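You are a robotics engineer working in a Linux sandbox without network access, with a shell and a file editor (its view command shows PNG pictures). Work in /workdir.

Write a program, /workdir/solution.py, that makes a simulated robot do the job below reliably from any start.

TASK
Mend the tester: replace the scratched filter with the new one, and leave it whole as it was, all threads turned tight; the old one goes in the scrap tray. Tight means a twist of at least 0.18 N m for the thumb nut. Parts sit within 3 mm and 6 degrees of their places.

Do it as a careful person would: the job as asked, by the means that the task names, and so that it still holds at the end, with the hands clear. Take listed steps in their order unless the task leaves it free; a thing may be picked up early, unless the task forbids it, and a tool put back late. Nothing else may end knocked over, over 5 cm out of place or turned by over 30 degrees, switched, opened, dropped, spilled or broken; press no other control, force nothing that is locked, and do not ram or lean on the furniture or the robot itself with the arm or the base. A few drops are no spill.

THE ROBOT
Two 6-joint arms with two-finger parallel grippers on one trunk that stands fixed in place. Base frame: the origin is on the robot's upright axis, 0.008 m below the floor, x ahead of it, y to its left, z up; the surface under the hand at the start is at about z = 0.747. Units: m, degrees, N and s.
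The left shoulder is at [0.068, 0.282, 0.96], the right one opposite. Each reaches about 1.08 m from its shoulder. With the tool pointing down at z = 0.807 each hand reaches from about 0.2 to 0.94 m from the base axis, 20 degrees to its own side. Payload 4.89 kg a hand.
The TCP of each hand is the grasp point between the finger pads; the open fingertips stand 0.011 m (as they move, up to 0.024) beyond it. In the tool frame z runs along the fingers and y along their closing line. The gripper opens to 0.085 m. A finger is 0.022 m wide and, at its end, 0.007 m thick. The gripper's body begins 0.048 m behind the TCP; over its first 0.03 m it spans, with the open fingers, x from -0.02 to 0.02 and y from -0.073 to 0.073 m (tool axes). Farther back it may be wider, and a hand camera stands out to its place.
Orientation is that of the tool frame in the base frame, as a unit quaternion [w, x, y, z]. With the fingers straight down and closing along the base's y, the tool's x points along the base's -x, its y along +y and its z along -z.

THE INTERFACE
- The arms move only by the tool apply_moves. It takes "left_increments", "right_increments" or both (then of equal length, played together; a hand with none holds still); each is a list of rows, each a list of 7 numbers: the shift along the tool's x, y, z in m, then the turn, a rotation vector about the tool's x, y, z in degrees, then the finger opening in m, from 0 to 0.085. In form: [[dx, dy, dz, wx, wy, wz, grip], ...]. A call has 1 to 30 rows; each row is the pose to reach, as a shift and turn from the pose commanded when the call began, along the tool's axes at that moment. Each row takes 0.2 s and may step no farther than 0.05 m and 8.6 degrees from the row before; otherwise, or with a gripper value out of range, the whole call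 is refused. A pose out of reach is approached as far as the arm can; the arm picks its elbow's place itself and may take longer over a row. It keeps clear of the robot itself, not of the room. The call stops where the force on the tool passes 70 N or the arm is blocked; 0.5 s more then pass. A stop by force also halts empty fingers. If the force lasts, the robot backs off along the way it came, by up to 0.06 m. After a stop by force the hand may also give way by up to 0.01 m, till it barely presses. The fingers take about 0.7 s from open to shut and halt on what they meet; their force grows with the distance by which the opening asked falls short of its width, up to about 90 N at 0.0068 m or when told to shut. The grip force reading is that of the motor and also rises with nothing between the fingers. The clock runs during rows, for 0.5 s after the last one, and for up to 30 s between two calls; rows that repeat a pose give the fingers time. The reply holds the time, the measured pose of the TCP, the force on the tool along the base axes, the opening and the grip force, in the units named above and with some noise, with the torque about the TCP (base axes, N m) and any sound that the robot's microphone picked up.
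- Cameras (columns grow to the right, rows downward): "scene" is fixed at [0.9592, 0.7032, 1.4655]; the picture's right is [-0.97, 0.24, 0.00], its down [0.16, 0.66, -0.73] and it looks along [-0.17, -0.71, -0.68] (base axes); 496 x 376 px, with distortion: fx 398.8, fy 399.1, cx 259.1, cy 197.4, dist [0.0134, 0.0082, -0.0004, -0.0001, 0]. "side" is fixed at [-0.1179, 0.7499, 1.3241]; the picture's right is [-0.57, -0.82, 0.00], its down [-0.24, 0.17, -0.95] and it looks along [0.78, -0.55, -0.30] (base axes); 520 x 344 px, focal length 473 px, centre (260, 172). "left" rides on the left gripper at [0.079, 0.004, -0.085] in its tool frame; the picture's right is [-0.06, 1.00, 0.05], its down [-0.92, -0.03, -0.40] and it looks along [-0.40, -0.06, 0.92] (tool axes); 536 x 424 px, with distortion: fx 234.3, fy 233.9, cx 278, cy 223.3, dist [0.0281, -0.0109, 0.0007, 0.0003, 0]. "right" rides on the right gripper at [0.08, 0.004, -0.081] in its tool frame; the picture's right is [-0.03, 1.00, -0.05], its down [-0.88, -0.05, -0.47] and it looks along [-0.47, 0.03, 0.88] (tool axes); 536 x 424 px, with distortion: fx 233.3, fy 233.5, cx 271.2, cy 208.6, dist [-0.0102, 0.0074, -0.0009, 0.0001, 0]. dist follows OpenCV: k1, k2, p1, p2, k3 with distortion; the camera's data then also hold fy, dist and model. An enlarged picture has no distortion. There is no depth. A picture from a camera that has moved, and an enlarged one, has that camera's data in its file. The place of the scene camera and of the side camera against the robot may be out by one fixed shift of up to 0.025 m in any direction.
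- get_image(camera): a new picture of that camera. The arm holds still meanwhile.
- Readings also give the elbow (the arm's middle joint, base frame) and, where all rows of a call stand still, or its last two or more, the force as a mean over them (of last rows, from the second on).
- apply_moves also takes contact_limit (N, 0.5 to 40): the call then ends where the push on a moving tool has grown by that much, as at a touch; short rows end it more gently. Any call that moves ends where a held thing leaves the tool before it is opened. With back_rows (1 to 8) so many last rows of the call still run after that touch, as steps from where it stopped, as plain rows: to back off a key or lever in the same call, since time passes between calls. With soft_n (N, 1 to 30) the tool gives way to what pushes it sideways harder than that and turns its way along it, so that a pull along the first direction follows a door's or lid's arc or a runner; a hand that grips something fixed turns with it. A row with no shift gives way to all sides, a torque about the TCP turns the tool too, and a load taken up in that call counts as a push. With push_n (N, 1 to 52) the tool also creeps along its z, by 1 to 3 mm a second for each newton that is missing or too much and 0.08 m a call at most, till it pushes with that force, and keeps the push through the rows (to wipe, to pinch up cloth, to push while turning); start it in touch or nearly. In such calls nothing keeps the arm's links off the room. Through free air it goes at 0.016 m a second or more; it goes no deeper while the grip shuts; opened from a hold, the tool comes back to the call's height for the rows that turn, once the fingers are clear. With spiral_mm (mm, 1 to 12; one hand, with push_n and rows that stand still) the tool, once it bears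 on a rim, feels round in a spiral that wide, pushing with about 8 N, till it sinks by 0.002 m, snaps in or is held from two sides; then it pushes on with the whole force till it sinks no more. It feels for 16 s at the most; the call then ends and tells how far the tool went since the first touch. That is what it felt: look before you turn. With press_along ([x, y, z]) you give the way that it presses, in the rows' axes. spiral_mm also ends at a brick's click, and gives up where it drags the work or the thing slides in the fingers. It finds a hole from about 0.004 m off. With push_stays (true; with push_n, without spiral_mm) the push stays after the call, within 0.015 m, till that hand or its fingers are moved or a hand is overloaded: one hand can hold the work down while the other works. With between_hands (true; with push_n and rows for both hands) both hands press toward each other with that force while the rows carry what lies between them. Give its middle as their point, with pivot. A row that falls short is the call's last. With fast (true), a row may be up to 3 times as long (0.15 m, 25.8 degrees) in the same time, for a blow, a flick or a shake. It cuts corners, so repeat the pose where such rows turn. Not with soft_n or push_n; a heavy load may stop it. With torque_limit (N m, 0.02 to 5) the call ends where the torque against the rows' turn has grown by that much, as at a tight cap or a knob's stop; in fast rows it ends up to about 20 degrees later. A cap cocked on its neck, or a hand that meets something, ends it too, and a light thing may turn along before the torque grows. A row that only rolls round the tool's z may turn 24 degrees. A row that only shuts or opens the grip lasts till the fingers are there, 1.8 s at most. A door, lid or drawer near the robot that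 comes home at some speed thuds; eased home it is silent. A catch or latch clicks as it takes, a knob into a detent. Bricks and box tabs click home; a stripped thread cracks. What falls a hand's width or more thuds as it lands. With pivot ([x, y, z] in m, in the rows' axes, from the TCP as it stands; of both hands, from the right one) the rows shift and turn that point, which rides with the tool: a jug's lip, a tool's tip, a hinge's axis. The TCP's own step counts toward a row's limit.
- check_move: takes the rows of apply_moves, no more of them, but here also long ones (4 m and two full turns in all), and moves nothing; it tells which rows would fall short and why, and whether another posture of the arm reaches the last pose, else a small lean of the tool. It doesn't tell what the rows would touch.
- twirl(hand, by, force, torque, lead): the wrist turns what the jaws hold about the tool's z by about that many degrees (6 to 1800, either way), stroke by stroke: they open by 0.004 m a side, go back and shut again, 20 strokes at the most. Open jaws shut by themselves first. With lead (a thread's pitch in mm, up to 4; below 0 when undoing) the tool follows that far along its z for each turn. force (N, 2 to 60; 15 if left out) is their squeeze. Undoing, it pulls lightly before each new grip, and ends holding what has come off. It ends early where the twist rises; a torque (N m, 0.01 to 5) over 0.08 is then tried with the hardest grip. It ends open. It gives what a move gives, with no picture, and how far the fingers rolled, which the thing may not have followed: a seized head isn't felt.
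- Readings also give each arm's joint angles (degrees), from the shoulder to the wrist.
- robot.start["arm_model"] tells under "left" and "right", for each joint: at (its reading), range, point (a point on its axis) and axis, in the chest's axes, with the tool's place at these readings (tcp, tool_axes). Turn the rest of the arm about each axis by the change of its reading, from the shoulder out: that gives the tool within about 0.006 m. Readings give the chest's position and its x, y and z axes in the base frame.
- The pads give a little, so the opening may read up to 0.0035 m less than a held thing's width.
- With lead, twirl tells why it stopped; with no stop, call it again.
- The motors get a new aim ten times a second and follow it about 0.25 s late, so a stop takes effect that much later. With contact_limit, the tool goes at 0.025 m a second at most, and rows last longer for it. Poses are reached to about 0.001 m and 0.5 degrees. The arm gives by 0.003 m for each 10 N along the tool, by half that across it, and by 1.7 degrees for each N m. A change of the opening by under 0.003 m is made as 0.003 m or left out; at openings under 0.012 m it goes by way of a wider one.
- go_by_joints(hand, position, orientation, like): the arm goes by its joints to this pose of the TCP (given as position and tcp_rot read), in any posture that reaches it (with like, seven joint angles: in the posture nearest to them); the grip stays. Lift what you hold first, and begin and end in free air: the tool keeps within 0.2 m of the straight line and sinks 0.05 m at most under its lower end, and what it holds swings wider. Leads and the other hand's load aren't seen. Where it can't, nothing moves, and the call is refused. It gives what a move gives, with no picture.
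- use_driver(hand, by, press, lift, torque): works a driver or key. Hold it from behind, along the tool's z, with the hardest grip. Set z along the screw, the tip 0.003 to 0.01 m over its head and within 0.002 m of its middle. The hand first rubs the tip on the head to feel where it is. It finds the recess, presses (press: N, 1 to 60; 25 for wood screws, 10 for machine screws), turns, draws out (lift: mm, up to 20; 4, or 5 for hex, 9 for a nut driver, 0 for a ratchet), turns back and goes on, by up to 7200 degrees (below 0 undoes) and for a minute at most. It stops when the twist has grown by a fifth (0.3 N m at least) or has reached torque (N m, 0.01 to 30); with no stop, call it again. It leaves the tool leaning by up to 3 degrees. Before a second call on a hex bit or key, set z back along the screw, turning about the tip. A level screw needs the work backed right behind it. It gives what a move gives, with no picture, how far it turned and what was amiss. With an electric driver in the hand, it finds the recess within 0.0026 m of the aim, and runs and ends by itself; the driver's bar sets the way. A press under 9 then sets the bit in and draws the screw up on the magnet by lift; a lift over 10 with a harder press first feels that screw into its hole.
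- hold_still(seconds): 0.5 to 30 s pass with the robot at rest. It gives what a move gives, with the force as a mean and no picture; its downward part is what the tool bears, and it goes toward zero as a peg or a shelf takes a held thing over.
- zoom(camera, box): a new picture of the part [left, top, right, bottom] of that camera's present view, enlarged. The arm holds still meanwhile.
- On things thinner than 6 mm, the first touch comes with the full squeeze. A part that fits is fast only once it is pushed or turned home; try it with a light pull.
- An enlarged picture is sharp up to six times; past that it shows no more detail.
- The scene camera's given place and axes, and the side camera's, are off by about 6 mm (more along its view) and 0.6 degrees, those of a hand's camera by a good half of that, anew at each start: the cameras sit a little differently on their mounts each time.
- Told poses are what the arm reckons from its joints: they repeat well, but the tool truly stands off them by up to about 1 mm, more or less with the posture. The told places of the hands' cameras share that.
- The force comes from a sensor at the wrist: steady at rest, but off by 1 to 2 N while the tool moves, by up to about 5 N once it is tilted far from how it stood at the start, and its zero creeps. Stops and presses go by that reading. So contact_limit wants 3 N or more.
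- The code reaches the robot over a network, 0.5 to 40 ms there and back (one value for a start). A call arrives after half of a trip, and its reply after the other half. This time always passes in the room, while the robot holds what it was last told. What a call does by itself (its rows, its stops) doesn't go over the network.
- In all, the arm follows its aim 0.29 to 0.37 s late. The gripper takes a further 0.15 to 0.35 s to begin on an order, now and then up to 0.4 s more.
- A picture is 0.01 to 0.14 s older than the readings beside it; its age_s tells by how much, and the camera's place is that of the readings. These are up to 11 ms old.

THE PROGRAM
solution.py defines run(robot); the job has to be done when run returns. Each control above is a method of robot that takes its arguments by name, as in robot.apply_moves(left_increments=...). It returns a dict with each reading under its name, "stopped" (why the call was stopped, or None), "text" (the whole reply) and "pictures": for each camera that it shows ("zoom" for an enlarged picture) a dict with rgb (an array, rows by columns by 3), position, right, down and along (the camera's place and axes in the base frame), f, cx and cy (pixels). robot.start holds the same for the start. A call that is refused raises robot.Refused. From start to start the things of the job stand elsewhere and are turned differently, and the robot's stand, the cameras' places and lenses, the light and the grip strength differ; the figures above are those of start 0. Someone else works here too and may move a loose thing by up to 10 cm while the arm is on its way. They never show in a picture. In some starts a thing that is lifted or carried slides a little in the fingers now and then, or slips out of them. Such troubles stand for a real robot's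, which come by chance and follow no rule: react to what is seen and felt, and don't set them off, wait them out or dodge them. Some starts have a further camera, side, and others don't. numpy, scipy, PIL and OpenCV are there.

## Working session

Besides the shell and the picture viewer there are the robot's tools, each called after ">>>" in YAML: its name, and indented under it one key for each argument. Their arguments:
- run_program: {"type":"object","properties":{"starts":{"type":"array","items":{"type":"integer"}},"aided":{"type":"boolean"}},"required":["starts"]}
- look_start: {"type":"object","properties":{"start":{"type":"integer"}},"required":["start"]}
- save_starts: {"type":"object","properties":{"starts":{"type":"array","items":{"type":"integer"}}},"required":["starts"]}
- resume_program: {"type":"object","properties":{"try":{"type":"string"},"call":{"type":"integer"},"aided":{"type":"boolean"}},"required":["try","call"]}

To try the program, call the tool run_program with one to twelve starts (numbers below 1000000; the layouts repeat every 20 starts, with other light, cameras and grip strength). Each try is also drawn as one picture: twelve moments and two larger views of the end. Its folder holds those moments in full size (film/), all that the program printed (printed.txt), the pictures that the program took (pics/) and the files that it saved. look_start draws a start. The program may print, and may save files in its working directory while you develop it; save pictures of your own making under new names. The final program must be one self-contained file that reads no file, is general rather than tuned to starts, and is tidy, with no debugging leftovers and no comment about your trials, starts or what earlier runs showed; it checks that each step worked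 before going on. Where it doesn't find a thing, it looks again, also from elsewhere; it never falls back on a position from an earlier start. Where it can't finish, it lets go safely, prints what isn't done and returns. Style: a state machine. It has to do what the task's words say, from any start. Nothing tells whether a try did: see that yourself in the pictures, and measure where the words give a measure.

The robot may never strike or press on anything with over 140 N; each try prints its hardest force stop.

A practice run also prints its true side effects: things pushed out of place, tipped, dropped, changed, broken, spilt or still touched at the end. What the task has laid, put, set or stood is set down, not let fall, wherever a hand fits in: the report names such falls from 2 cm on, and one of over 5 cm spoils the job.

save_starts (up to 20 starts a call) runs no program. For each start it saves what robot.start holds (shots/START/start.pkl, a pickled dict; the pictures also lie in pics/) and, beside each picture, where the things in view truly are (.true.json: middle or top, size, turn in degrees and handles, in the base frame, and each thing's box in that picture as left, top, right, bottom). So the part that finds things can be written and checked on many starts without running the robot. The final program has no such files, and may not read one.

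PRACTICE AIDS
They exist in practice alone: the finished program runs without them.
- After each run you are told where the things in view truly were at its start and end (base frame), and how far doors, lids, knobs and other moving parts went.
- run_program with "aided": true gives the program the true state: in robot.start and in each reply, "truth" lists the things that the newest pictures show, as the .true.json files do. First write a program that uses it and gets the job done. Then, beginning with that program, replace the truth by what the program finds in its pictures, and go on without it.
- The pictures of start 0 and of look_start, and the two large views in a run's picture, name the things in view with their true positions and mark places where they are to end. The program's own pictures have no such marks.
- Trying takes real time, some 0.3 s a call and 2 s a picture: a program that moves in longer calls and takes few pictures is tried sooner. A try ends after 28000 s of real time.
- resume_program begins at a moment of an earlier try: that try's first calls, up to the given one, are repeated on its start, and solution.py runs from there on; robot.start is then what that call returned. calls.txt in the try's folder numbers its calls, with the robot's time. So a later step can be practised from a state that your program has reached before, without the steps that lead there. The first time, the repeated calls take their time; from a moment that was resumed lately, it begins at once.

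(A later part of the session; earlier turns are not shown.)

View /workdir/dev/a.png

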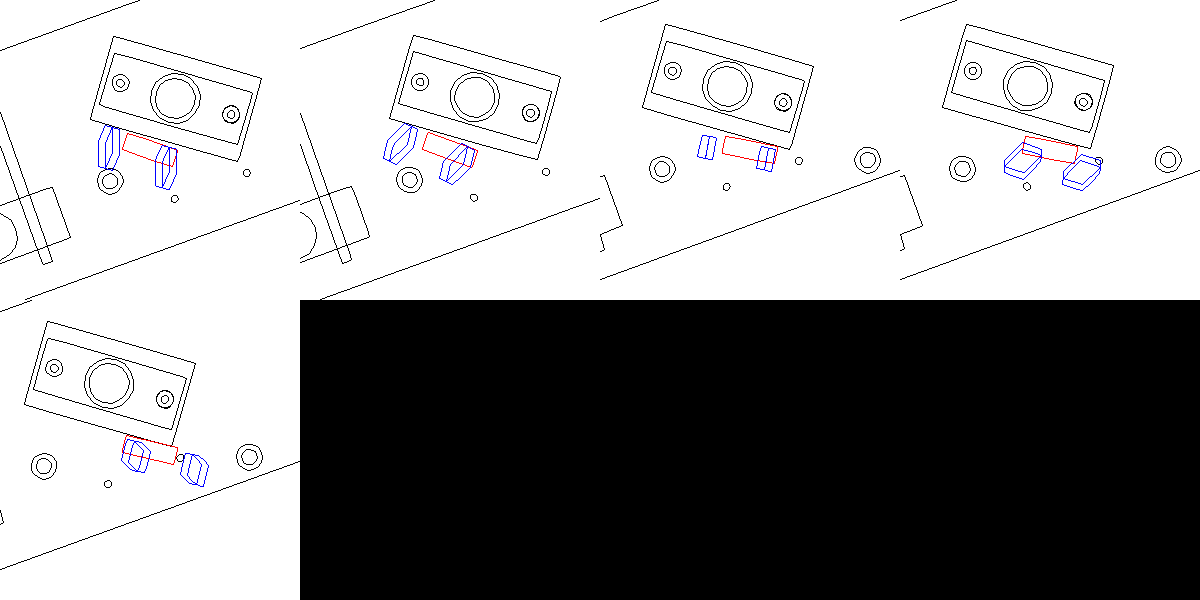

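```bash
cd /workdir && ls && ls runs | tail -20 && wc -l src/*.py && cat dev/build.py
```

```text
ALL
dev
pics
runs
shots
solution.py
src
start0
024_start26
025_start110
025_start111
025_start112
025_start113
025_start114
025_start115
025_start116
025_start117
025_start118
025_start119
026_start110
027_start120
027_start122
027_start124
027_start127
027_start130
027_start133
027_start135
027_start138
  242 src/a_arm.py
  304 src/b_shapes.py
  281 src/c_vision.py
  127 src/d_hand.py
  247 src/e_bench.py
  176 src/f_plan.py
  555 src/g_job.py
 1932 total
"""build.py [final] | [exp=FILE] [resume=RUN:CALL[:STATE]]"""
import sys,glob,re,pickle,base64,zlib
src=''.join(open(f).read() for f in sorted(glob.glob('/workdir/src/[a-z]_*.py')))
A=dict(a.split('=') if '=' in a else (a,1) for a in sys.argv[1:])
if 'final' in A: src=re.sub(r'(?m)^ *note\(.*\n','',src)
else:
    if 'exp' in A: src+='\n'+open(A['exp']).read()
    if 'resume' in A:
        run,n,*st=A['resume'].split(':'); S=[]
        with open(f'/workdir/runs/{run}/snap.pkl','rb') as f:
            while True:
                try: S.append(pickle.load(f))
                except EOFError: break
        s=[s for s in S if s[0]==int(n)][0]
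        first=sorted(glob.glob('/workdir/runs/*_'+run.split('_')[1]+'/rec.pkl'))
        start=[o for o in (pickle.load(open(f,'rb'))[2] for f in first) if 'arm_model' in o and o['clock']==0][-1]
        start['pictures']={k:v for k,v in start['pictures'].items() if k in('left','right')}
        src+='\nRESUME=%r\n'%base64.b64encode(zlib.compress(pickle.dumps((s[0],st[0] if st else s[1],s[2],start)))); print('resume',s[:2])
    src+=open('/workdir/dev/hook.py').read()
open('/workdir/solution.py','w').write(src); compile(src,'solution.py','exec'); print(len(src.splitlines()),'lines')
```

```bash
cd /workdir && cat src/g_job.py
```

```text
# ---------------------------------------------------------------- the job

THREAD, PITCH = 8 * MM, 1.25 * MM   # how far a nut runs on its stud, in all and in one turn
TIGHT, TIGHT_ENOUGH = 0.255, 0.22   # N m
PATIENCE = 30                       # attempts and setbacks at one step


class State(Enum):
    SURVEY = auto()
    CHOOSE = auto()
    SEARCH = auto()
    APPROACH = auto()
    SHOVE = auto()
    GRASP = auto()
    UNSCREW = auto()
    PRY = auto()
    LIFT = auto()
    CARRY = auto()
    SET_DOWN = auto()
    INSERT = auto()
    START_THREAD = auto()
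    SCREW = auto()
    TIGHTEN = auto()
    RELEASE = auto()
    VERIFY = auto()
    RECOVER = auto()
    GIVE_UP = auto()
    WITHDRAW = auto()
    END = auto()


class Job:
    """The state machine; each state has a method of its name, which returns the next state."""

    def __init__(self, robot):
        link = Link(robot)
        self.hands = [Hand(link, side) for side in ("left", "right")]     # the working one first
        self.bench = self.planner = self.plan = None
        self.steps = []           # the parts still to be moved, each with its goal
        self.delivered = False    # whether the part of the first step was let go at its goal
        self.attempts = 0

    @property
    def hand(self):
        return self.hands[0]

    @property
    def part(self):
        return self.steps[0][0] if self.steps else None

    @property
    def goal(self):
        return self.steps[0][1]

    def run(self, state=State.SURVEY):
        while state is not State.END:
            note("STATE", state.name, self.part and self.part.name, self)
            try:
                state = getattr(self, state.name.lower())()
            except Trouble as trouble:
                print(f"{state.name.lower()}: {trouble}")
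                note("TROUBLE", trouble)
                state = State.END if state in (State.GIVE_UP, State.WITHDRAW) else State.RECOVER
            self.attempts += state in (State.APPROACH, State.SEARCH, State.RECOVER)
            if self.attempts > PATIENCE:
                state, self.attempts = State.GIVE_UP, 0

    # -------------------------------------------- moving and looking

    def travel(self, goal, tolerance=5 * MM):
        hand = self.hand
        for corner in self.planner.route(hand, goal):
            stopped = hand.move(corner, step=0.025 if hand.load else 0.035, rest=2 * (corner is goal))
            if stopped:
                raise Trouble(f"stopped on the way: {stopped}")
        if norm(hand.pose.p - goal.p) > 3 * MM:
            hand.move(goal, rest=2)
        if norm(hand.pose.p - goal.p) > tolerance:
            raise Trouble("the arm fell short")

    def hover(self, pose, z):
        """Go over the pose, with the fingertips or the load's foot at the level z."""
        self.travel(self.hand.within_reach(self.hand.above(pose, z), 1 * MM))

    def clear(self, pose):
        """Go straight to where the empty hand, over this pose, is just clear of the part."""
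        top = self.bench.stud_top if self.part.mounted else self.part.top
        self.hand.move(self.hand.within_reach(self.hand.above(pose, top + 6 * MM), 0.0), step=0.015)

    def rise(self, z):
        """Go straight up till the hand and its load are above the level z."""
        hand = self.hand
        goal = hand.above(hand.aim, z)
        if goal.p[2] > hand.aim.p[2] and hand.move(hand.within_reach(goal, 0.0), step=5 * MM, contact_limit=7.0):
            raise Trouble("the hand was stopped on its way up")

    def go_aside(self):
        """Bring a loose load over a free place, on a way high enough for a hold that is not well known."""
        hand, part, bench = self.hand, self.hand.load, self.bench
        hand.feel()
        if part and hand.grips(part) and not part.mounted:
            hand.load_has_slid()
            self.rise(bench.stud_top + 0.03)
            place = self.planner.onward(replace(self.plan, goal=Goal.BENCH)).place
            self.hover(place, bench.stud_top + 0.03)
            self.hover(place, bench.floor + 0.045)

    def let_go(self):
        """Set down by feel whatever is held, right where the hand is, and get clear."""
        hand, part, bench = self.hand, self.hand.load, self.bench
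        if part and hand.grips(part):
            ground = bench.seat(part).p[2] if part.mounted else bench.table.top - 0.015
            hand.move(hand.pose.raised(ground - part.at(hand.pose @ hand.hold).bottom), 1.5 * MM, contact_limit=TOUCH)
        if part and not (hand.grips(part) and part.mounted):
            part.pose = hand.pose @ hand.hold
            bench.lose(part)
        hand.load = None
        hand.grip(max(hand.width, self.part.width) + 2 * GAP)
        self.rise(bench.stud_top + 0.01)

    def look_round(self, point, *bodies):
        views = []
        for pose in self.planner.vantages(self.hand, point):
            self.travel(pose, np.inf)
            views.append(self.hand.look(*bodies))
        return views

    def calibrate(self, size=0.0):
        """Learn how the camera sits on the hand, from views all round the tester."""
        hand, bench = self.hand, self.bench
        views = self.look_round(bench.base.pose.p, *bench.tester())
        mount = bench.fit_tester(views, 6 * MM, size, camera=1.0)
        for view in views:
            view.camera = view.camera @ mount
        note("calibrated", hand.side, (mount.p * 1e3).round(1), turn_vector(mount.R).round(2), bench.tester_match(views), bench.base.scale)
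        if bench.tester_match(views) < 0.45:
            raise Trouble("the tester is not where it seemed to be")
        hand.mount, hand.calibrated = hand.mount @ mount, True

    def touch_eyepiece(self):
        """Feel how high the tester truly stands, which the camera alone cannot tell."""
        hand, bench = self.hand, self.bench
        direction = hand.arm_bearing(hand.pose)[0]
        rim = bench.bridge.place(UP * BRIDGE.height) - EYEPIECE_RIM * bench.bridge.mm * heading(direction)
        contact = Pose(rim + UP * fingertip(0.0), hand_axes(direction))
        hand.grip(0.0)
        self.travel(contact.raised(0.022))
        if not hand.lower(contact.raised(-0.022)):
            raise Trouble("the eyepiece was not felt")
        error = UP * (hand.pose.p - contact.p)[2]
        note("touch", error)
        bench.set_tester(bench.base.pose.moved(error), bench.base.scale)
        hand.mount = hand.mount @ Pose(error @ (hand.pose @ hand.bracket).R)
        hand.move(contact.raised(0.04))

    def check_tester(self):
        """Measure the tester's place from where the hand is; it is lost if it is not seen there."""
        bench = self.bench
        if bench.base not in bench.sure:
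            views = [self.hand.look(*bench.tester())]
            note("tester", bench.base.pose.p * 1e3, round(bench.base.pose.yaw, 2))
            bench.fit_tester(views, 2.5 * MM)
            note("tester", bench.base.pose.p * 1e3, round(bench.base.pose.yaw, 2), round(bench.tester_match(views), 2))
            if bench.tester_match(views) < 0.4:
                bench.lose(bench.base)

    def check(self, thing):
        """Measure a thing's place from where the hand is; it is lost if it is not seen there."""
        bench = self.bench
        if thing not in bench.sure and not bench.lost:
            match = bench.settle(thing, [self.hand.look(thing)], 3 * MM)
            note("check", thing.name, ((match.body.pose.p - thing.pose.p) * 1e3).round(2), round(match.edges, 2), round(match.paint, 2), round(match.seen, 2))
            if match.good:
                thing.pose = match.body.pose
            else:
                bench.lose(thing)

    def thread_left(self, look=False):
        """How far the held nut is above its seat."""
        hand, nut = self.hand, self.part
        if look:
            match = self.bench.settle(nut, [hand.look(nut)], 0.0)
            note("nut", ((match.body.pose.p - nut.pose.p) * 1e3).round(2), round(match.edges, 2))
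            if match.good:
                hand.hold = hand.pose.inverse() @ nut.pose.at_height(match.body.pose.p[2])
        note("left", round(((hand.pose @ hand.hold).p[2] - self.bench.seat(nut).p[2]) * 1e3, 2))
        return (hand.pose @ hand.hold).p[2] - self.bench.seat(nut).p[2]

    def found_on_seat(self, part):
        """Whether a part that was last known over its seat is on it."""
        bench = self.bench
        if part not in bench.parts or norm((part.pose.p - bench.seat(part).p)[:2]) > 0.01:
            return False
        part.pose, part.mounted = bench.seat(part), True
        match = bench.settle(part, self.look_round(part.middle, part, part.at(part.pose.raised(0.01))), 0.0)
        note("seat", round(match.edges, 2), round(match.paint, 2), round(match.seen, 2))
        part.pose, part.mounted = match.body.pose, match.good
        return part.mounted

    def found_near(self, thing, centre, radius):
        """Look round a place for a thing, and then closely at whatever looks like it."""
        bench, tried = self.bench, []
        area = Body("area", Shape([Solid("", 0, 60, radius / MM)]), level([*centre[:2], bench.floor]))
        for guess in bench.guesses(thing, self.look_round(centre, area), centre, radius):
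            body = guess.body
            if guess.score > 0.25 and len(tried) < 4 and all(norm(body.middle - middle) > 0.02 for middle in tried):
                tried.append(body.middle)
                views = self.look_round(body.middle, *(body.at(body.pose.moved(shift)) for shift in disc(0.025, 0.025)))
                match = bench.guesses(body, views, body.middle, 0.02)[0]
                note("guess", body.middle.round(3), round(guess.score, 2), match.body.middle.round(3), round(match.body.pose.tilt), round(match.edges, 2), round(match.paint, 2), round(match.seen, 2), REC.things(thing.name))
                if match.good and match.edges > 0.5:
                    thing.pose = match.body.plain_pose()
                    return True
        return False

    # -------------------------------------------- states

    def survey(self):
        """Find the board, the tester, the new filter and the tray, and choose the working hand."""
        board = find_board([hand.look() if self.attempts else hand.first_view for hand in self.hands]).body.pose
        views = {}
        for hand in self.hands:
            aside = (0.17 + 0.04 * (self.attempts % 2)) * hand.sign * np.sign(board.R[1, 0]) * board.R[:, 0]
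            spot = board.p + aside + [-0.05 - 0.04 * (self.attempts % 3), 0, 0.3]
            hand.move(hand.within_reach(Pose(spot, FINGERS_DOWN), 0.02), rest=2)
            views[hand] = hand.look()
        both = list(views.values())
        board = find_board(both)
        bench = self.bench = Bench(board.body)
        self.planner = Planner(bench)
        if board.edges < 0.33 or not bench.seek_tester(both, 0.36, size=1.0):
            raise Trouble("the tester was not found")
        work = [bench.seat(nut).p + 0.05 * UP for nut in bench.nuts] + [bench.board.place([np.mean(RAILS), 0, 50])]
        self.hands.sort(key=lambda hand: -min(hand.slack(Pose(point, FINGERS_DOWN)) for point in work))
        self.hands[1].move(self.hands[1].home)
        self.calibrate(size=1.0)
        self.touch_eyepiece()
        views[self.hand].camera = views[self.hand].told @ self.hand.mount
        board = replace(bench.board, pose=bench.board.pose.at_height(bench.floor), scale=bench.base.scale)
        bench.board = refine(board, both, bench.things(), [0.01, 0.01, 0, 0, 0, 2], 6 * MM).body
        for thing in (bench.tray, bench.new):
            bench.seek(thing, both, bench.board.pose.p, 0.4)
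        self.steps = [*((part, Goal.BENCH) for part in bench.stack), (bench.old, Goal.TRAY),
                      *((part, Goal.SEAT) for part in [bench.new, *reversed(bench.stack)])]
        self.attempts = 0
        return State.CHOOSE

    def choose(self):
        """Tick off the step if it has worked, and go on to what is due."""
        bench, part = self.bench, self.part
        if bench.lost:
            return State.SEARCH
        if self.delivered and part.mounted == (self.goal is Goal.SEAT) and bench.in_tray(part) == (self.goal is Goal.TRAY):
            self.steps.pop(0)
            self.planner.failed.clear()
            self.attempts = 0
        self.delivered = False
        return State.APPROACH if self.steps else State.WITHDRAW

    def search(self):
        """Find a lost thing: where it was last known, then farther round, then all over the board and before it."""
        bench, thing = self.bench, self.bench.lost[0]
        before = thing.middle
        self.rise(bench.stud_top + 0.01)
        if thing is bench.base:
            bench.seek_tester(self.look_round(thing.middle), 0.15)
            views = self.look_round(thing.middle, *bench.tester())
            bench.fit_tester(views, 3 * MM)
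            found = bench.tester_match(views) > 0.45
        else:
            places = [(thing.middle, 0.1), (thing.middle, 0.21)]
            places += [(bench.board.place([x, 0, 0]) - bench.away * out, 0.21) for out in (0.03, 0.25) for x in (180, -180)]
            found = self.found_on_seat(thing) or any(self.found_near(thing, *place) for place in places)
        if not found:
            self.attempts += PATIENCE // 3
            raise Trouble(f"the {thing.name} was not found")
        if thing in bench.parts and norm(thing.pose.p - bench.seat(thing).p) < 2.5 * MM:
            thing.mounted = True
        bench.lost.remove(thing)
        if norm(thing.middle - before) < 6 * MM:
            bench.sure.append(thing)
        return State.CARRY if self.hand.load else State.CHOOSE

    def approach(self):
        """Plan the transfer, go over the part and measure where it is."""
        bench, part, planned = self.bench, self.part, replace(self.part)
        plan = self.plan = self.planner.plan(self.hands, part, self.goal)
        if not plan and self.goal is Goal.TRAY and bench.in_tray(part):     # it has slipped into a corner of the tray
            self.delivered = True
            return State.CHOOSE
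        if not plan:
            return State.SHOVE
        note("plan", plan.hand.side, plan.goal.name, plan.hold.p * 1e3, plan.hand.posture(plan.pick), plan.hand.posture(plan.place), plan.target.p)
        if plan.hand is not self.hand:
            self.travel(self.hand.home)
            self.hands.reverse()
        if not self.hand.calibrated:
            self.calibrate()
        if self.hand.width > part.width + 3 * GAP:
            self.hand.unclasp(part)
        self.hover(plan.pick, bench.stud_top + 0.025 if part.mounted else part.top + 0.035)
        bench.track(self.hand.look(), part)
        if part.mounted:
            self.check_tester()
        self.check(part)
        shift, angle = part.offset(planned)
        if bench.lost or shift > 6 * MM or angle > 5:
            return State.CHOOSE
        plan.pick = part.pose @ planned.pose.inverse() @ plan.pick
        return State.GRASP

    def shove(self):
        """Push a part that no hand can take toward the open, with shut fingers; then look for it and its neighbours."""
        hand, part, bench = self.hand, self.part, self.bench
        hand.grip(0.0)
        start, end = next(self.planner.strokes(hand, part), (None, None))
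        if start and not part.mounted:
            self.planner.failed.append(start)
            self.hover(start, part.top + 0.02)
            if not hand.lower(start, step=3 * MM):
                hand.lower(end, step=3 * MM)
                hand.move(hand.pose.moved(3 * MM * unit(start.p - end.p)))
        for thing in [part, *bench.loose()]:
            if thing is part or (gaps(part, [thing]).min() < 0.01 and not bench.in_tray(thing)):
                bench.lose(thing)
        return State.SEARCH

    def grasp(self):
        hand, part, plan, bench = self.hand, self.part, self.plan, self.bench
        bench.sure.clear()
        self.planner.failed.append(plan.pick)
        hand.unclasp(part)
        self.clear(plan.pick)
        hand.lower(plan.pick, step=5 * MM)
        if norm(hand.pose.p - plan.pick.p) > 2.5 * MM:
            raise Trouble(f"the fingers met something on the way to the {part.name}")
        hand.unloaded = hand.feel()[2]
        hand.clasp(part, LIGHT if part.shape is NUT else FIRM)
        self.planner.failed.pop()
        hand.load, hand.hold = part, plan.hold
        if part.mounted and part.shape is NUT:
            return State.SCREW if self.goal is Goal.SEAT else State.UNSCREW
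        return State.PRY if part.mounted and part in (bench.old, bench.new) else State.LIFT

    def unscrew(self):
        """Ease the nut while pressing the tester down, then turn it past the thread's end and try it with a light pull."""
        hand, nut = self.hand, self.part
        hand.clasp(nut, HARD)
        hand.push(4 * MM)
        hand.roll(max(hand.sweep(-1), -30.0), step=3.0)
        hand.push(-4 * MM)
        for _ in range(16):
            hand.regrip(hand.sweep(1), LIGHT)
            hand.roll(hand.sweep(-1), PITCH)
            if self.thread_left() > THREAD + PITCH and self.thread_left(look=True) > THREAD - 2 * MM and not hand.held_back():
                return State.LIFT
        raise Trouble("the thumb nut does not come off")

    def pry(self):
        """Free the filter; where it sits tight, lever it out so that the base stays down."""
        hand, pick = self.hand, self.hand.aim
        if not hand.held_back():
            return State.LIFT
        hand.clasp(self.part, HARD)
        for degrees in (11, 15, -15):
            heel = np.array([-np.sign(degrees) * FINGER_HALF_WIDTH, 0, fingertip(self.part.width)])
            levered = pick @ Pose(heel, turn([0, degrees, 0])) @ Pose(-heel)
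            hand.move(levered.raised(-1 * MM), step=0.5 * MM, rest=2)
            hand.move(hand.aim.at_height(hand.pose.p[2]))
            note(REC.things(self.part.name), REC.things("tester base"))
            if not hand.held_back():
                hand.move(hand.aim.raised(4 * MM))
                hand.move(pick.raised(0.012), step=2 * MM)
                return State.LIFT
        hand.move(pick, step=0.5 * MM)
        raise Trouble(f"the {self.part.name} does not come out")

    def lift(self):
        hand, part = self.hand, self.part
        height = self.planner.headroom(hand.pose @ hand.hold, part.mounted)
        stopped = hand.move(hand.aim.raised(height), step=5 * MM, contact_limit=6.0)
        if stopped or not hand.grips(part) or (part.mounted and hand.burden() > 3.8):
            raise Trouble(f"the {part.name} did not come free")
        part.mounted = False
        return State.CARRY

    def carry(self):
        """Bring the part over its place, and see that neither the place nor the hold has changed on the way."""
        hand, part, bench = self.hand, self.part, self.bench
        for _ in range(4):
            if bench.lost:
                return State.SEARCH
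            plan = self.plan = self.planner.onward(self.plan)
            threading = plan.goal is Goal.SEAT and part.shape is NUT
            if threading:
                plan.place = Pose(plan.place.p, hand_axes(hand.arm_bearing(plan.place)[0] + Arm.ROLL_LIMIT - 3))
            self.hover(plan.place, bench.stud_top + 0.012 if plan.goal is Goal.SEAT else part.at(plan.target).bottom + 0.035)
            bench.track(hand.look(), part)
            slid = hand.load_has_slid()
            if slid and threading:
                plan.goal = Goal.BENCH
            if not slid and not bench.lost:
                return State.INSERT if plan.goal is Goal.SEAT else State.SET_DOWN
        raise Trouble(f"the {part.name} keeps sliding")

    def set_down(self):
        hand, place = self.hand, self.plan.place
        hand.move(place.raised(0.03), step=0.015)
        if hand.lower(place.raised(8 * MM), step=5 * MM) or not hand.lower(place.raised(-0.015)):
            self.planner.failed.append(place)
            raise Trouble(f"the {self.part.name} cannot be set down there")
        note("down", (hand.pose.p - place.p) * 1e3)
        return State.RELEASE

    def insert(self):
        """Lower the part onto the studs or into the pocket; where it catches, wiggle it."""
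        hand, part, plan, bench = self.hand, self.part, self.plan, self.bench
        if not part.shape.round:     # a plate hides the tester
            across = bench.base.pose.R[:, 1]
            self.travel(hand.pose.moved(-0.075 * across * np.sign(across @ hand.pose.p)))
        self.check_tester()
        if bench.lost:
            return State.SEARCH
        place, plan.target = bench.seat(part) @ plan.target.inverse() @ plan.place, bench.seat(part)
        plan.place = place.moved(plan.target.p - (place @ hand.hold).p)
        tips = plan.place.p[2] + bench.stud_top - plan.target.p[2]     # the hand's level when the part meets the studs
        home = tips - 1.5 * MM if part.shape is NUT else plan.place.p[2] + (2.2 if part is bench.new else 9) * MM
        stages = [(tips - 0.015, 1 * MM), (plan.place.p[2] + 7 * MM, 5 * MM), (plan.place.p[2] - 5 * MM, 1 * MM)]
        aim, reaches = plan.place.at_height(tips + 4 * MM), [1.0, 1.4, 1.8, 2.4, 3.0]
        while True:
            hand.move(aim, step=0.015, rest=1)
            hand.sink(aim, stages)
            note("down", (hand.pose.p - plan.place.p) * 1e3, (hand.pose.p[2] - tips) * 1e3)
            if hand.pose.p[2] < home:
                break
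            if not reaches:
                raise Trouble(f"the {part.name} does not go into its place")
            hand.wiggle(reaches.pop(0) * MM)
            aim = Pose(hand.pose.p, aim.R)
        part.mounted = True
        if part is bench.new:
            hand.push(6 * MM)
            hand.push(-6 * MM)
        return State.START_THREAD if part.shape is NUT else State.RELEASE

    def start_thread(self):
        """Turn the nut on the stud's end till the thread holds it against a light pull."""
        hand = self.hand
        for stroke in range(4):
            hand.push((0.7 if stroke < 2 else 1.8) * MM)
            met = hand.roll(hand.sweep(1), PITCH, torque_limit=0.1)
            hand.regrip(hand.sweep(-1), LIGHT)
            if (met or stroke) and hand.held_back():
                return State.SCREW
        if self.thread_left(look=True) < THREAD - 2.5 * MM:
            return State.SCREW
        self.plan.goal = Goal.BENCH
        return State.UNSCREW

    def screw(self):
        """Run the nut down, slowly for the last turns, till it meets the bridge."""
        hand = self.hand
        left = self.thread_left(look=True)
        for _ in range(24):
            free = (left - 2.2 * MM) / PITCH * 360
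            degrees, step = (free, 23.5) if free > 40 else (150.0, 5.0)
            met = hand.roll(min(hand.sweep(1), degrees), PITCH, step, torque_limit=0.1)
            left = self.thread_left(look=bool(met))
            if met and left < 2.5 * MM:
                return State.TIGHTEN
            if left < -3.5 * MM:
                break
            if met or hand.sweep(1) < 20:
                hand.regrip(hand.sweep(-1), LIGHT)
        raise Trouble("the thumb nut does not run down")

    def tighten(self):
        """Twist the nut home by small steps, pressing the tester down so that it does not turn along."""
        hand, readings, strained = self.hand, [0.0] * 7, 0
        hand.unclasp(self.part)
        hand.roll(min(hand.sweep(1) - 120.0, 0.0) // 30 * 30)
        zero, height = hand.torque, hand.pose.p[2]
        hand.clasp(self.part, HARD)
        hand.push(6 * MM)
        for _ in range(60):
            hand.roll(1.5)
            readings.append(hand.torque - zero)
            twist, earlier = np.median(readings[-5:]), np.median(readings[-8:-3])     # single readings jump
            strained += twist > 0.08
            sunk = height - hand.pose.p[2]     # pads that slip round the nut also slip down it
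            if twist > TIGHT or strained > 28 or sunk > 2 * MM:
                break
            if 0.14 < twist <= earlier and sunk < 0.8 * MM and hand.aim.p[2] > height - 11 * MM:
                hand.push(1.5 * MM)
        note("twist", round(twist, 2), round(sunk * 1e3, 1), round((height - hand.aim.p[2]) * 1e3, 1), REC.things("thumb nut"), REC.things("tester base"))
        hand.push(hand.aim.p[2] - hand.pose.p[2])
        if twist < TIGHT_ENOUGH:
            raise Trouble("the thumb nut is not tight yet")
        return State.RELEASE

    def release(self):
        hand, part, plan = self.hand, self.part, self.plan
        if not hand.grips(part):
            raise Trouble(f"the {part.name} slipped out")
        part.pose = plan.target.moved((part.at(hand.pose @ hand.hold).middle - part.at(plan.target).middle) * [1, 1, 0])
        hand.unclasp(part)
        hand.load = None
        self.delivered = plan.goal is self.goal and plan.target.tilt < 1
        self.bench.sure.clear()
        self.clear(hand.aim)
        return State.VERIFY

    def verify(self):
        """Look whether the part has stayed where it was put."""
        hand, part = self.hand, self.part
        hand.move(hand.within_reach(hand.aim.raised(0.025), 1 * MM), step=0.015, rest=2)
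        if self.plan.goal is Goal.TRAY:
            self.check(self.bench.tray)
        if part.mounted:
            self.check_tester()
        self.check(part)
        return State.CHOOSE

    def recover(self):
        """After a setback: set down whatever is still held, so as to take it anew."""
        hand = self.hand
        if not self.steps:
            hand.move(hand.within_reach(hand.pose.at_height(hand.home.p[2])))
            return State.SURVEY
        self.bench.sure.clear()
        self.go_aside()
        self.let_go()
        return State.CHOOSE

    def give_up(self):
        """Say what is not done, and set down whatever is still held."""
        for part, goal in self.steps:
            print(f"Not done: the {part.name} was not {goal.value}.")
        if not self.steps:
            print("Not done: the tester was not found, and nothing was changed.")
            return State.END
        with suppress(Trouble):
            self.go_aside()
        self.let_go()
        return State.WITHDRAW

    def withdraw(self):
        self.travel(self.hand.home)
        return State.END


def run(robot):
    Job(robot).run()
```

```bash
cd /workdir && cat src/a_arm.py src/d_hand.py
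```

```text
"""Replace the scratched filter of the lens tester and put the tester together again."""
from contextlib import suppress
from dataclasses import dataclass, replace
from enum import Enum, auto
from functools import cached_property, lru_cache
from itertools import chain, islice, product

import cv2
import numpy as np
from scipy.spatial.transform import Rotation

MM = 0.001
UP = np.array([0.0, 0.0, 1.0])
FINGERS_DOWN = np.diag([-1.0, 1.0, -1.0])
FINGER_HALF_WIDTH = 11 * MM


# ---------------------------------------------------------------- geometry

def turn(vector):
    """Rotation matrix of a rotation vector in degrees."""
    return cv2.Rodrigues(np.radians(np.asarray(vector, float)))[0]


def turn_vector(matrix):
    return Rotation.from_matrix(matrix).as_rotvec(degrees=True)


def heading(degrees):
    return np.array([np.cos(np.radians(degrees)), np.sin(np.radians(degrees)), 0.0])


def bearing(vector):
    return float(np.degrees(np.arctan2(vector[1], vector[0])))


def wrap(degrees, period=360.0):
    return (degrees + period / 2) % period - period / 2


def norm(vector):
    return float(np.linalg.norm(vector))


def unit(vectors):
    return vectors / np.maximum(np.linalg.norm(vectors, axis=-1, keepdims=True), 1e-12)


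def swing(start, end):
    """The shortest rotation vector that takes one direction to another."""
    axis = np.cross(start, end)
    angle = np.degrees(np.arctan2(norm(axis), np.dot(start, end)))
    return (unit(axis) if norm(axis) > 1e-9 else heading(0)) * angle


class Pose:
    """A rigid placement: a position p and a rotation matrix R."""

    def __init__(self, p=(0, 0, 0), R=None):
        self.p = np.array(p, float)
        self.R = np.eye(3) if R is None else np.array(R, float)

    def __matmul__(self, other):
        return Pose(self.p + self.R @ other.p, self.R @ other.R)

    def __call__(self, points):
        return np.asarray(points, float) @ self.R.T + self.p

    def inverse(self):
        return Pose(-self.R.T @ self.p, self.R.T)

    def moved(self, shift):
        return Pose(self.p + shift, self.R)

    def raised(self, height):
        return self.moved(UP * height)

    def at_height(self, z):
        return self.raised(z - self.p[2])

    @property
    def yaw(self):
        return bearing(self.R[:, 0])

    @property
    def tilt(self):
        return norm(swing(UP, self.R[:, 2]))


def level(position, yaw=0.0):
    return Pose(position, turn(UP * yaw))


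def hand_axes(roll, lean=(0, 0, 0)):
    """Tool axes: fingers down, rolled about the vertical, then leant by a rotation vector."""
    return turn(lean) @ turn(UP * roll) @ FINGERS_DOWN


def fingertip(opening):
    """How far the fingertips stand beyond the TCP; they swing on an arc."""
    return float(np.sqrt(0.0575 ** 2 - (opening / 2 - 0.0057) ** 2) - 0.033)


# ---------------------------------------------------------------- the arms

class Trouble(Exception):
    """A step did not work; the state machine looks again and repeats it."""


class Link:
    """The robot, with its latest readings."""

    def __init__(self, robot):
        self.robot = robot
        self.readings = dict(robot.start)

    def call(self, control, **arguments):
        try:
            reply = getattr(self.robot, control)(**arguments)
        except self.robot.Refused as refusal:
            raise Trouble(f"{control} was refused: {refusal}") from None
        self.readings.update(reply)
        return reply


class Arm:
    """One arm: what it can reach, and its moves."""

    OPEN = 0.085
    ROLL_LIMIT, LEAN_LIMIT = 168.0, 58.0

    def __init__(self, link, side):
        self.link, self.side = link, side
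        self.sign = 1.0 if side == "left" else -1.0
        model = link.readings["arm_model"][side]
        points = np.array(model["point"])
        across = np.array(model["axis"][1])
        flat = points - np.outer(points @ across, across)
        self.shoulder = points[0] + link.readings["chest position"]
        self.length = norm(flat[3] - flat[1]) + norm(flat[4] - flat[3])
        self.wrist_link = norm(flat[6] - flat[5] - np.dot(flat[6] - flat[5], model["axis"][6]) * np.array(model["axis"][6]))
        self.side_offset = float((points[5] - points[0]) @ across)
        self.hand_length = abs(float((model["tcp"] - points[5]) @ model["axis"][6]))
        self.opening = self.OPEN
        self.aim = self.pose     # the commanded pose, from which rows are reckoned

    def reading(self, name):
        return self.link.readings[f"{self.side}_{name}"]

    @property
    def pose(self):
        w, x, y, z = self.reading("tcp_rot")
        return Pose(self.reading("position"), Rotation.from_quat([x, y, z, w]).as_matrix())

    @property
    def width(self):
        return self.reading("width")

    @property
    def torque(self):
        return self.reading("ft_torque")[2]

    def arm_bearing(self, pose):
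        """Direction of the arm's plane, and the wrist's distance and height in it."""
        wrist = pose.p - self.hand_length * pose.R[:, 2] - self.shoulder
        distance = np.sqrt(max(wrist[0] ** 2 + wrist[1] ** 2 - self.side_offset ** 2, 1e-6))
        return bearing(wrist) - np.degrees(np.arctan2(self.side_offset, distance)), distance, wrist[2]

    def slack(self, pose):
        """How much farther the arm could stretch at this pose; below zero it is out of reach."""
        direction, distance, height = self.arm_bearing(pose)
        outward = unit(np.array([-pose.R[2, 2], pose.R[:, 2] @ heading(direction)]))
        return self.length - norm(np.array([distance, height]) - self.wrist_link * outward)

    def posture(self, pose):
        """The pose's roll against the arm's plane, and its lean."""
        lean = swing(-UP, pose.R[:, 2])
        roll = bearing((turn(-lean) @ pose.R @ FINGERS_DOWN)[:, 0])
        return wrap(roll - self.arm_bearing(pose)[0]), lean

    def reaches(self, pose, spare=3 * MM):
        roll, lean = self.posture(pose)
        return norm(lean) < self.LEAN_LIMIT and abs(roll) <= self.ROLL_LIMIT + 1 and self.slack(pose) > spare

    def sweep(self, sense):
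        """How far the wrist can still roll clockwise (sense 1) or back (-1)."""
        return sense * self.ROLL_LIMIT + self.posture(self.aim)[0]

    def play(self, rows, **options):
        """Play rows of shift and turn; returns why the arm stopped short, or None."""
        rows = [[float(value) for value in row] + [float(self.opening)] for row in rows]
        stopped = self.link.call("apply_moves", **{f"{self.side}_increments": rows}, **options)["stopped"]
        self.aim = self.pose if stopped else self.aim @ Pose(rows[-1][:3], turn(rows[-1][3:6]))
        return stopped

    def within_reach(self, pose, spare=3 * MM):
        """The pose, drawn back toward the shoulder as far as it takes."""
        for _ in range(6):
            pose = pose.moved(-heading(self.arm_bearing(pose)[0]) * 1.1 * max(spare - self.slack(pose), 0.0))
        return pose

    def line(self, start, goal, step, degrees=7.5):
        """Poses along a straight line that ease in and out and never pass the wrist's stops."""
        one, two = (np.r_[pose.p, self.posture(pose)[0] + self.arm_bearing(pose)[0], self.posture(pose)[1]]
                    for pose in (start, goal))
        rows = max(norm((two - one)[:3]) / step, norm((two - one)[3:]) / degrees)
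        speed = np.ones(int(np.ceil(rows + 1.0)) if rows > 0.5 else 1)
        speed[[0, -1]] = 0.5
        points = one + np.outer(np.cumsum(speed) / speed.sum(), two - one)
        return [Pose(point[:3], hand_axes(point[3], point[4:])) for point in points]

    def move(self, goal, step=0.04, rest=0, **options):
        """Go straight to the pose; returns why the arm stopped short, or None."""
        path = self.line(self.aim, goal, step) + [goal] * rest
        for first in range(0, len(path), 30):
            steps = [self.aim.inverse() @ pose for pose in path[first:first + 30]]
            stopped = self.play([np.r_[s.p, turn_vector(s.R)] for s in steps], **options)
            if stopped:
                return stopped
        if norm(self.reading("contact_force")) < 3.0:
            error = self.aim.inverse() @ self.pose
            share = 0.25 if norm(error.p) < 3 * MM else 1.0
            self.aim = self.aim @ Pose(share * error.p, turn(share * turn_vector(error.R)))
        return None

    def push(self, distance):
        """Shift along the tool's axis and come to rest; against something, each mm makes about 2 N."""
        return self.play([[0, 0, distance, 0, 0, 0]] * 2)

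    def roll(self, degrees, pitch=0.0, step=23.5, **options):
        """Roll about the tool's axis (clockwise from behind), advancing along it by the pitch for each turn."""
        count = max(int(np.ceil(abs(degrees) / step)), 1)
        return self.play(np.outer(np.arange(1, count + 1) / count, [0, 0, pitch * degrees / 360, 0, 0, degrees]), **options)

    def grip(self, opening):
        self.opening = float(np.clip(opening, 0.0, self.OPEN))
        return self.play([np.zeros(6)])

    def feel(self, rows=3):
        """The mean force on the tool at rest."""
        self.play([np.zeros(6)] * rows)
        return np.array(self.reading("mean force"))


# ---------------------------------------------------------------- the hands

GAP = 4 * MM                                    # between an open finger and the part
LIGHT, FIRM, HARD = 4 * MM, 5.5 * MM, 9 * MM    # by which the opening asked falls short of the part's width
TOUCH = 3.0                                     # N


class Hand(Arm):
    """An arm with its camera and the part that it holds."""

    def __init__(self, link, side):
        super().__init__(link, side)
        self.mount, self.calibrated = Pose(), False     # how the camera truly sits, against its told place
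        self.load, self.hold = None, None               # the held part, and its pose in the tool's frame
        self.unloaded = 0.0                             # the upward force that the sensor reads with nothing held
        self.first_view = self.view(link.readings["pictures"][side])
        self.bracket = self.pose.inverse() @ self.first_view.told
        self.home = Pose([0.40, self.sign * 0.39, 1.08], FINGERS_DOWN)

    def view(self, picture):
        return View(picture, self.mount, [Body("hand", hand_shape(round(self.width / MM), False), self.pose, skin=-2)])

    def look(self, *bodies):
        """A new picture: the part of the view that frames the bodies or, without any, the whole view."""
        if self.load:
            self.load.pose = self.pose @ self.hold
        if bodies:
            size, points = self.first_view.size, np.vstack([body.hull for body in bodies])
            pixels = np.clip(self.first_view.project(points, self.pose @ self.bracket @ self.mount), 0, size)
            low, high = pixels.min(0) - 14, pixels.max(0) + 14
            share = max(((high - low) / size).max(), 0.2)
            if share < 0.85:
                corner = np.clip((low + high - size * share) / 2, 0, size * (1 - share))
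                box = [int(edge) for edge in np.r_[corner, corner + size * share]]
                return self.view(self.link.call("zoom", camera=self.side, box=box)["pictures"]["zoom"])
        return self.view(self.link.call("get_image", camera=self.side)["pictures"][self.side])

    def bodies(self, pose):
        """The hand and its load as they would stand at this pose."""
        hand = Body("hand", hand_shape(round(self.width / MM)), pose)
        return [hand, self.load.at(pose @ self.hold)] if self.load else [hand]

    def above(self, pose, z):
        """The pose, shifted so that the lowest point of the hand and its load lies at the level z."""
        return pose.raised(z - min(body.bottom for body in self.bodies(pose)))

    def grips(self, part):
        return max(part.width - 4 * MM, self.opening + 1 * MM) < self.width < part.width + 2 * MM

    def clasp(self, part, squeeze):
        self.grip(part.width - squeeze)
        if not self.grips(part):
            raise Trouble(f"the {part.name} is not between the fingers")

    def unclasp(self, part):
        self.grip(part.width + 2 * GAP)

    def regrip(self, degrees, squeeze):
        """Open, roll round the load, and take it again."""
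        self.unclasp(self.load)
        self.roll(degrees)
        self.clasp(self.load, squeeze)

    def burden(self):
        """How hard the load pulls the hand down."""
        return self.unloaded - self.feel()[2]

    def held_back(self):
        """Whether the load stays fast under a light pull."""
        self.push(-1.8 * MM)
        fast = self.burden() > 2.0
        if fast:
            self.push(1.8 * MM)
        return fast

    def lower(self, goal, step=1 * MM):
        """Feel the way to the pose; returns whether something was touched."""
        stopped = self.move(goal, step, contact_limit=TOUCH if step < 2 * MM else 1.6 * TOUCH)
        if self.load and not self.grips(self.load):
            raise Trouble(f"the {self.load.name} slipped out")
        return bool(stopped)

    def sink(self, pose, stages):
        """Go down over the pose till something is touched; each stage is a level and the step with which to reach it."""
        for z, step in stages:
            if z < self.pose.p[2] and self.lower(pose.at_height(z), step):
                break

    def wiggle(self, reach):
        """Press the load down lightly while circling and twisting it, so that it slips off the edge that it caught on."""
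        steps = np.arange(1, 31)
        swell = np.sin(np.pi * steps / 30)[:, None]
        shifts = reach * swell * [heading(48 * step) for step in steps]
        twists = 0.9 * swell * np.outer(np.sin(0.57 * steps), UP) * (not self.load.shape.round)
        R = self.aim.R
        self.play(np.c_[shifts @ R, twists @ R], push_n=TOUCH, press_along=(-UP @ R).tolist())
        self.aim = self.aim.at_height(self.pose.p[2])

    def load_has_slid(self):
        """Look whether the load has slid along the pads or turned on them; the hold is taken on as it is seen."""
        part, tool = self.load, self.pose
        expected = part.at(tool @ self.hold)
        views = [self.look(expected, part.at(expected.pose.moved(8 * MM * tool.R[:, 2])))]

        def fitted(x, z, pitch):
            def build(more):
                slide = more + [x * MM, 0, z * MM, 0, pitch, 0]
                return [nudge(expected, np.r_[tool.R @ slide[:3], tool.R @ slide[3:]])], Pose()

            spread = [1 * MM, 0.2 * MM, 2 * MM, 0, 2, 0]
            return judge(build(fit(build, spread, views, [], 1.2 * MM))[0][0], views, [])

        match = fitted(0, 0, 0)
        if match.edges < 0.7:
            rivals = [fitted(*slide) for slide in product((-3, 0, 3), (-3, 0, 3, 6, 9), (-7, 0, 7))]
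            rival = max(rivals, key=lambda rival: rival.edges - 10 * norm(rival.body.middle - expected.middle))
            match = rival if rival.edges > match.edges + 0.15 else match
        shift, angle = match.body.offset(expected)
        note("hold", part.name, ((match.body.middle - expected.middle) @ tool.R * 1e3).round(1), round(angle, 1), round(match.edges, 2))
        slid = match.edges > 0.5 and (shift > 2.5 * MM or angle > 2.0)
        if slid:
            self.hold = tool.inverse() @ match.body.pose
        elif match.edges > 0.6:
            self.hold = self.hold.moved((match.body.middle - expected.middle) @ tool.R * [1, 0, 0])
        return slid
```

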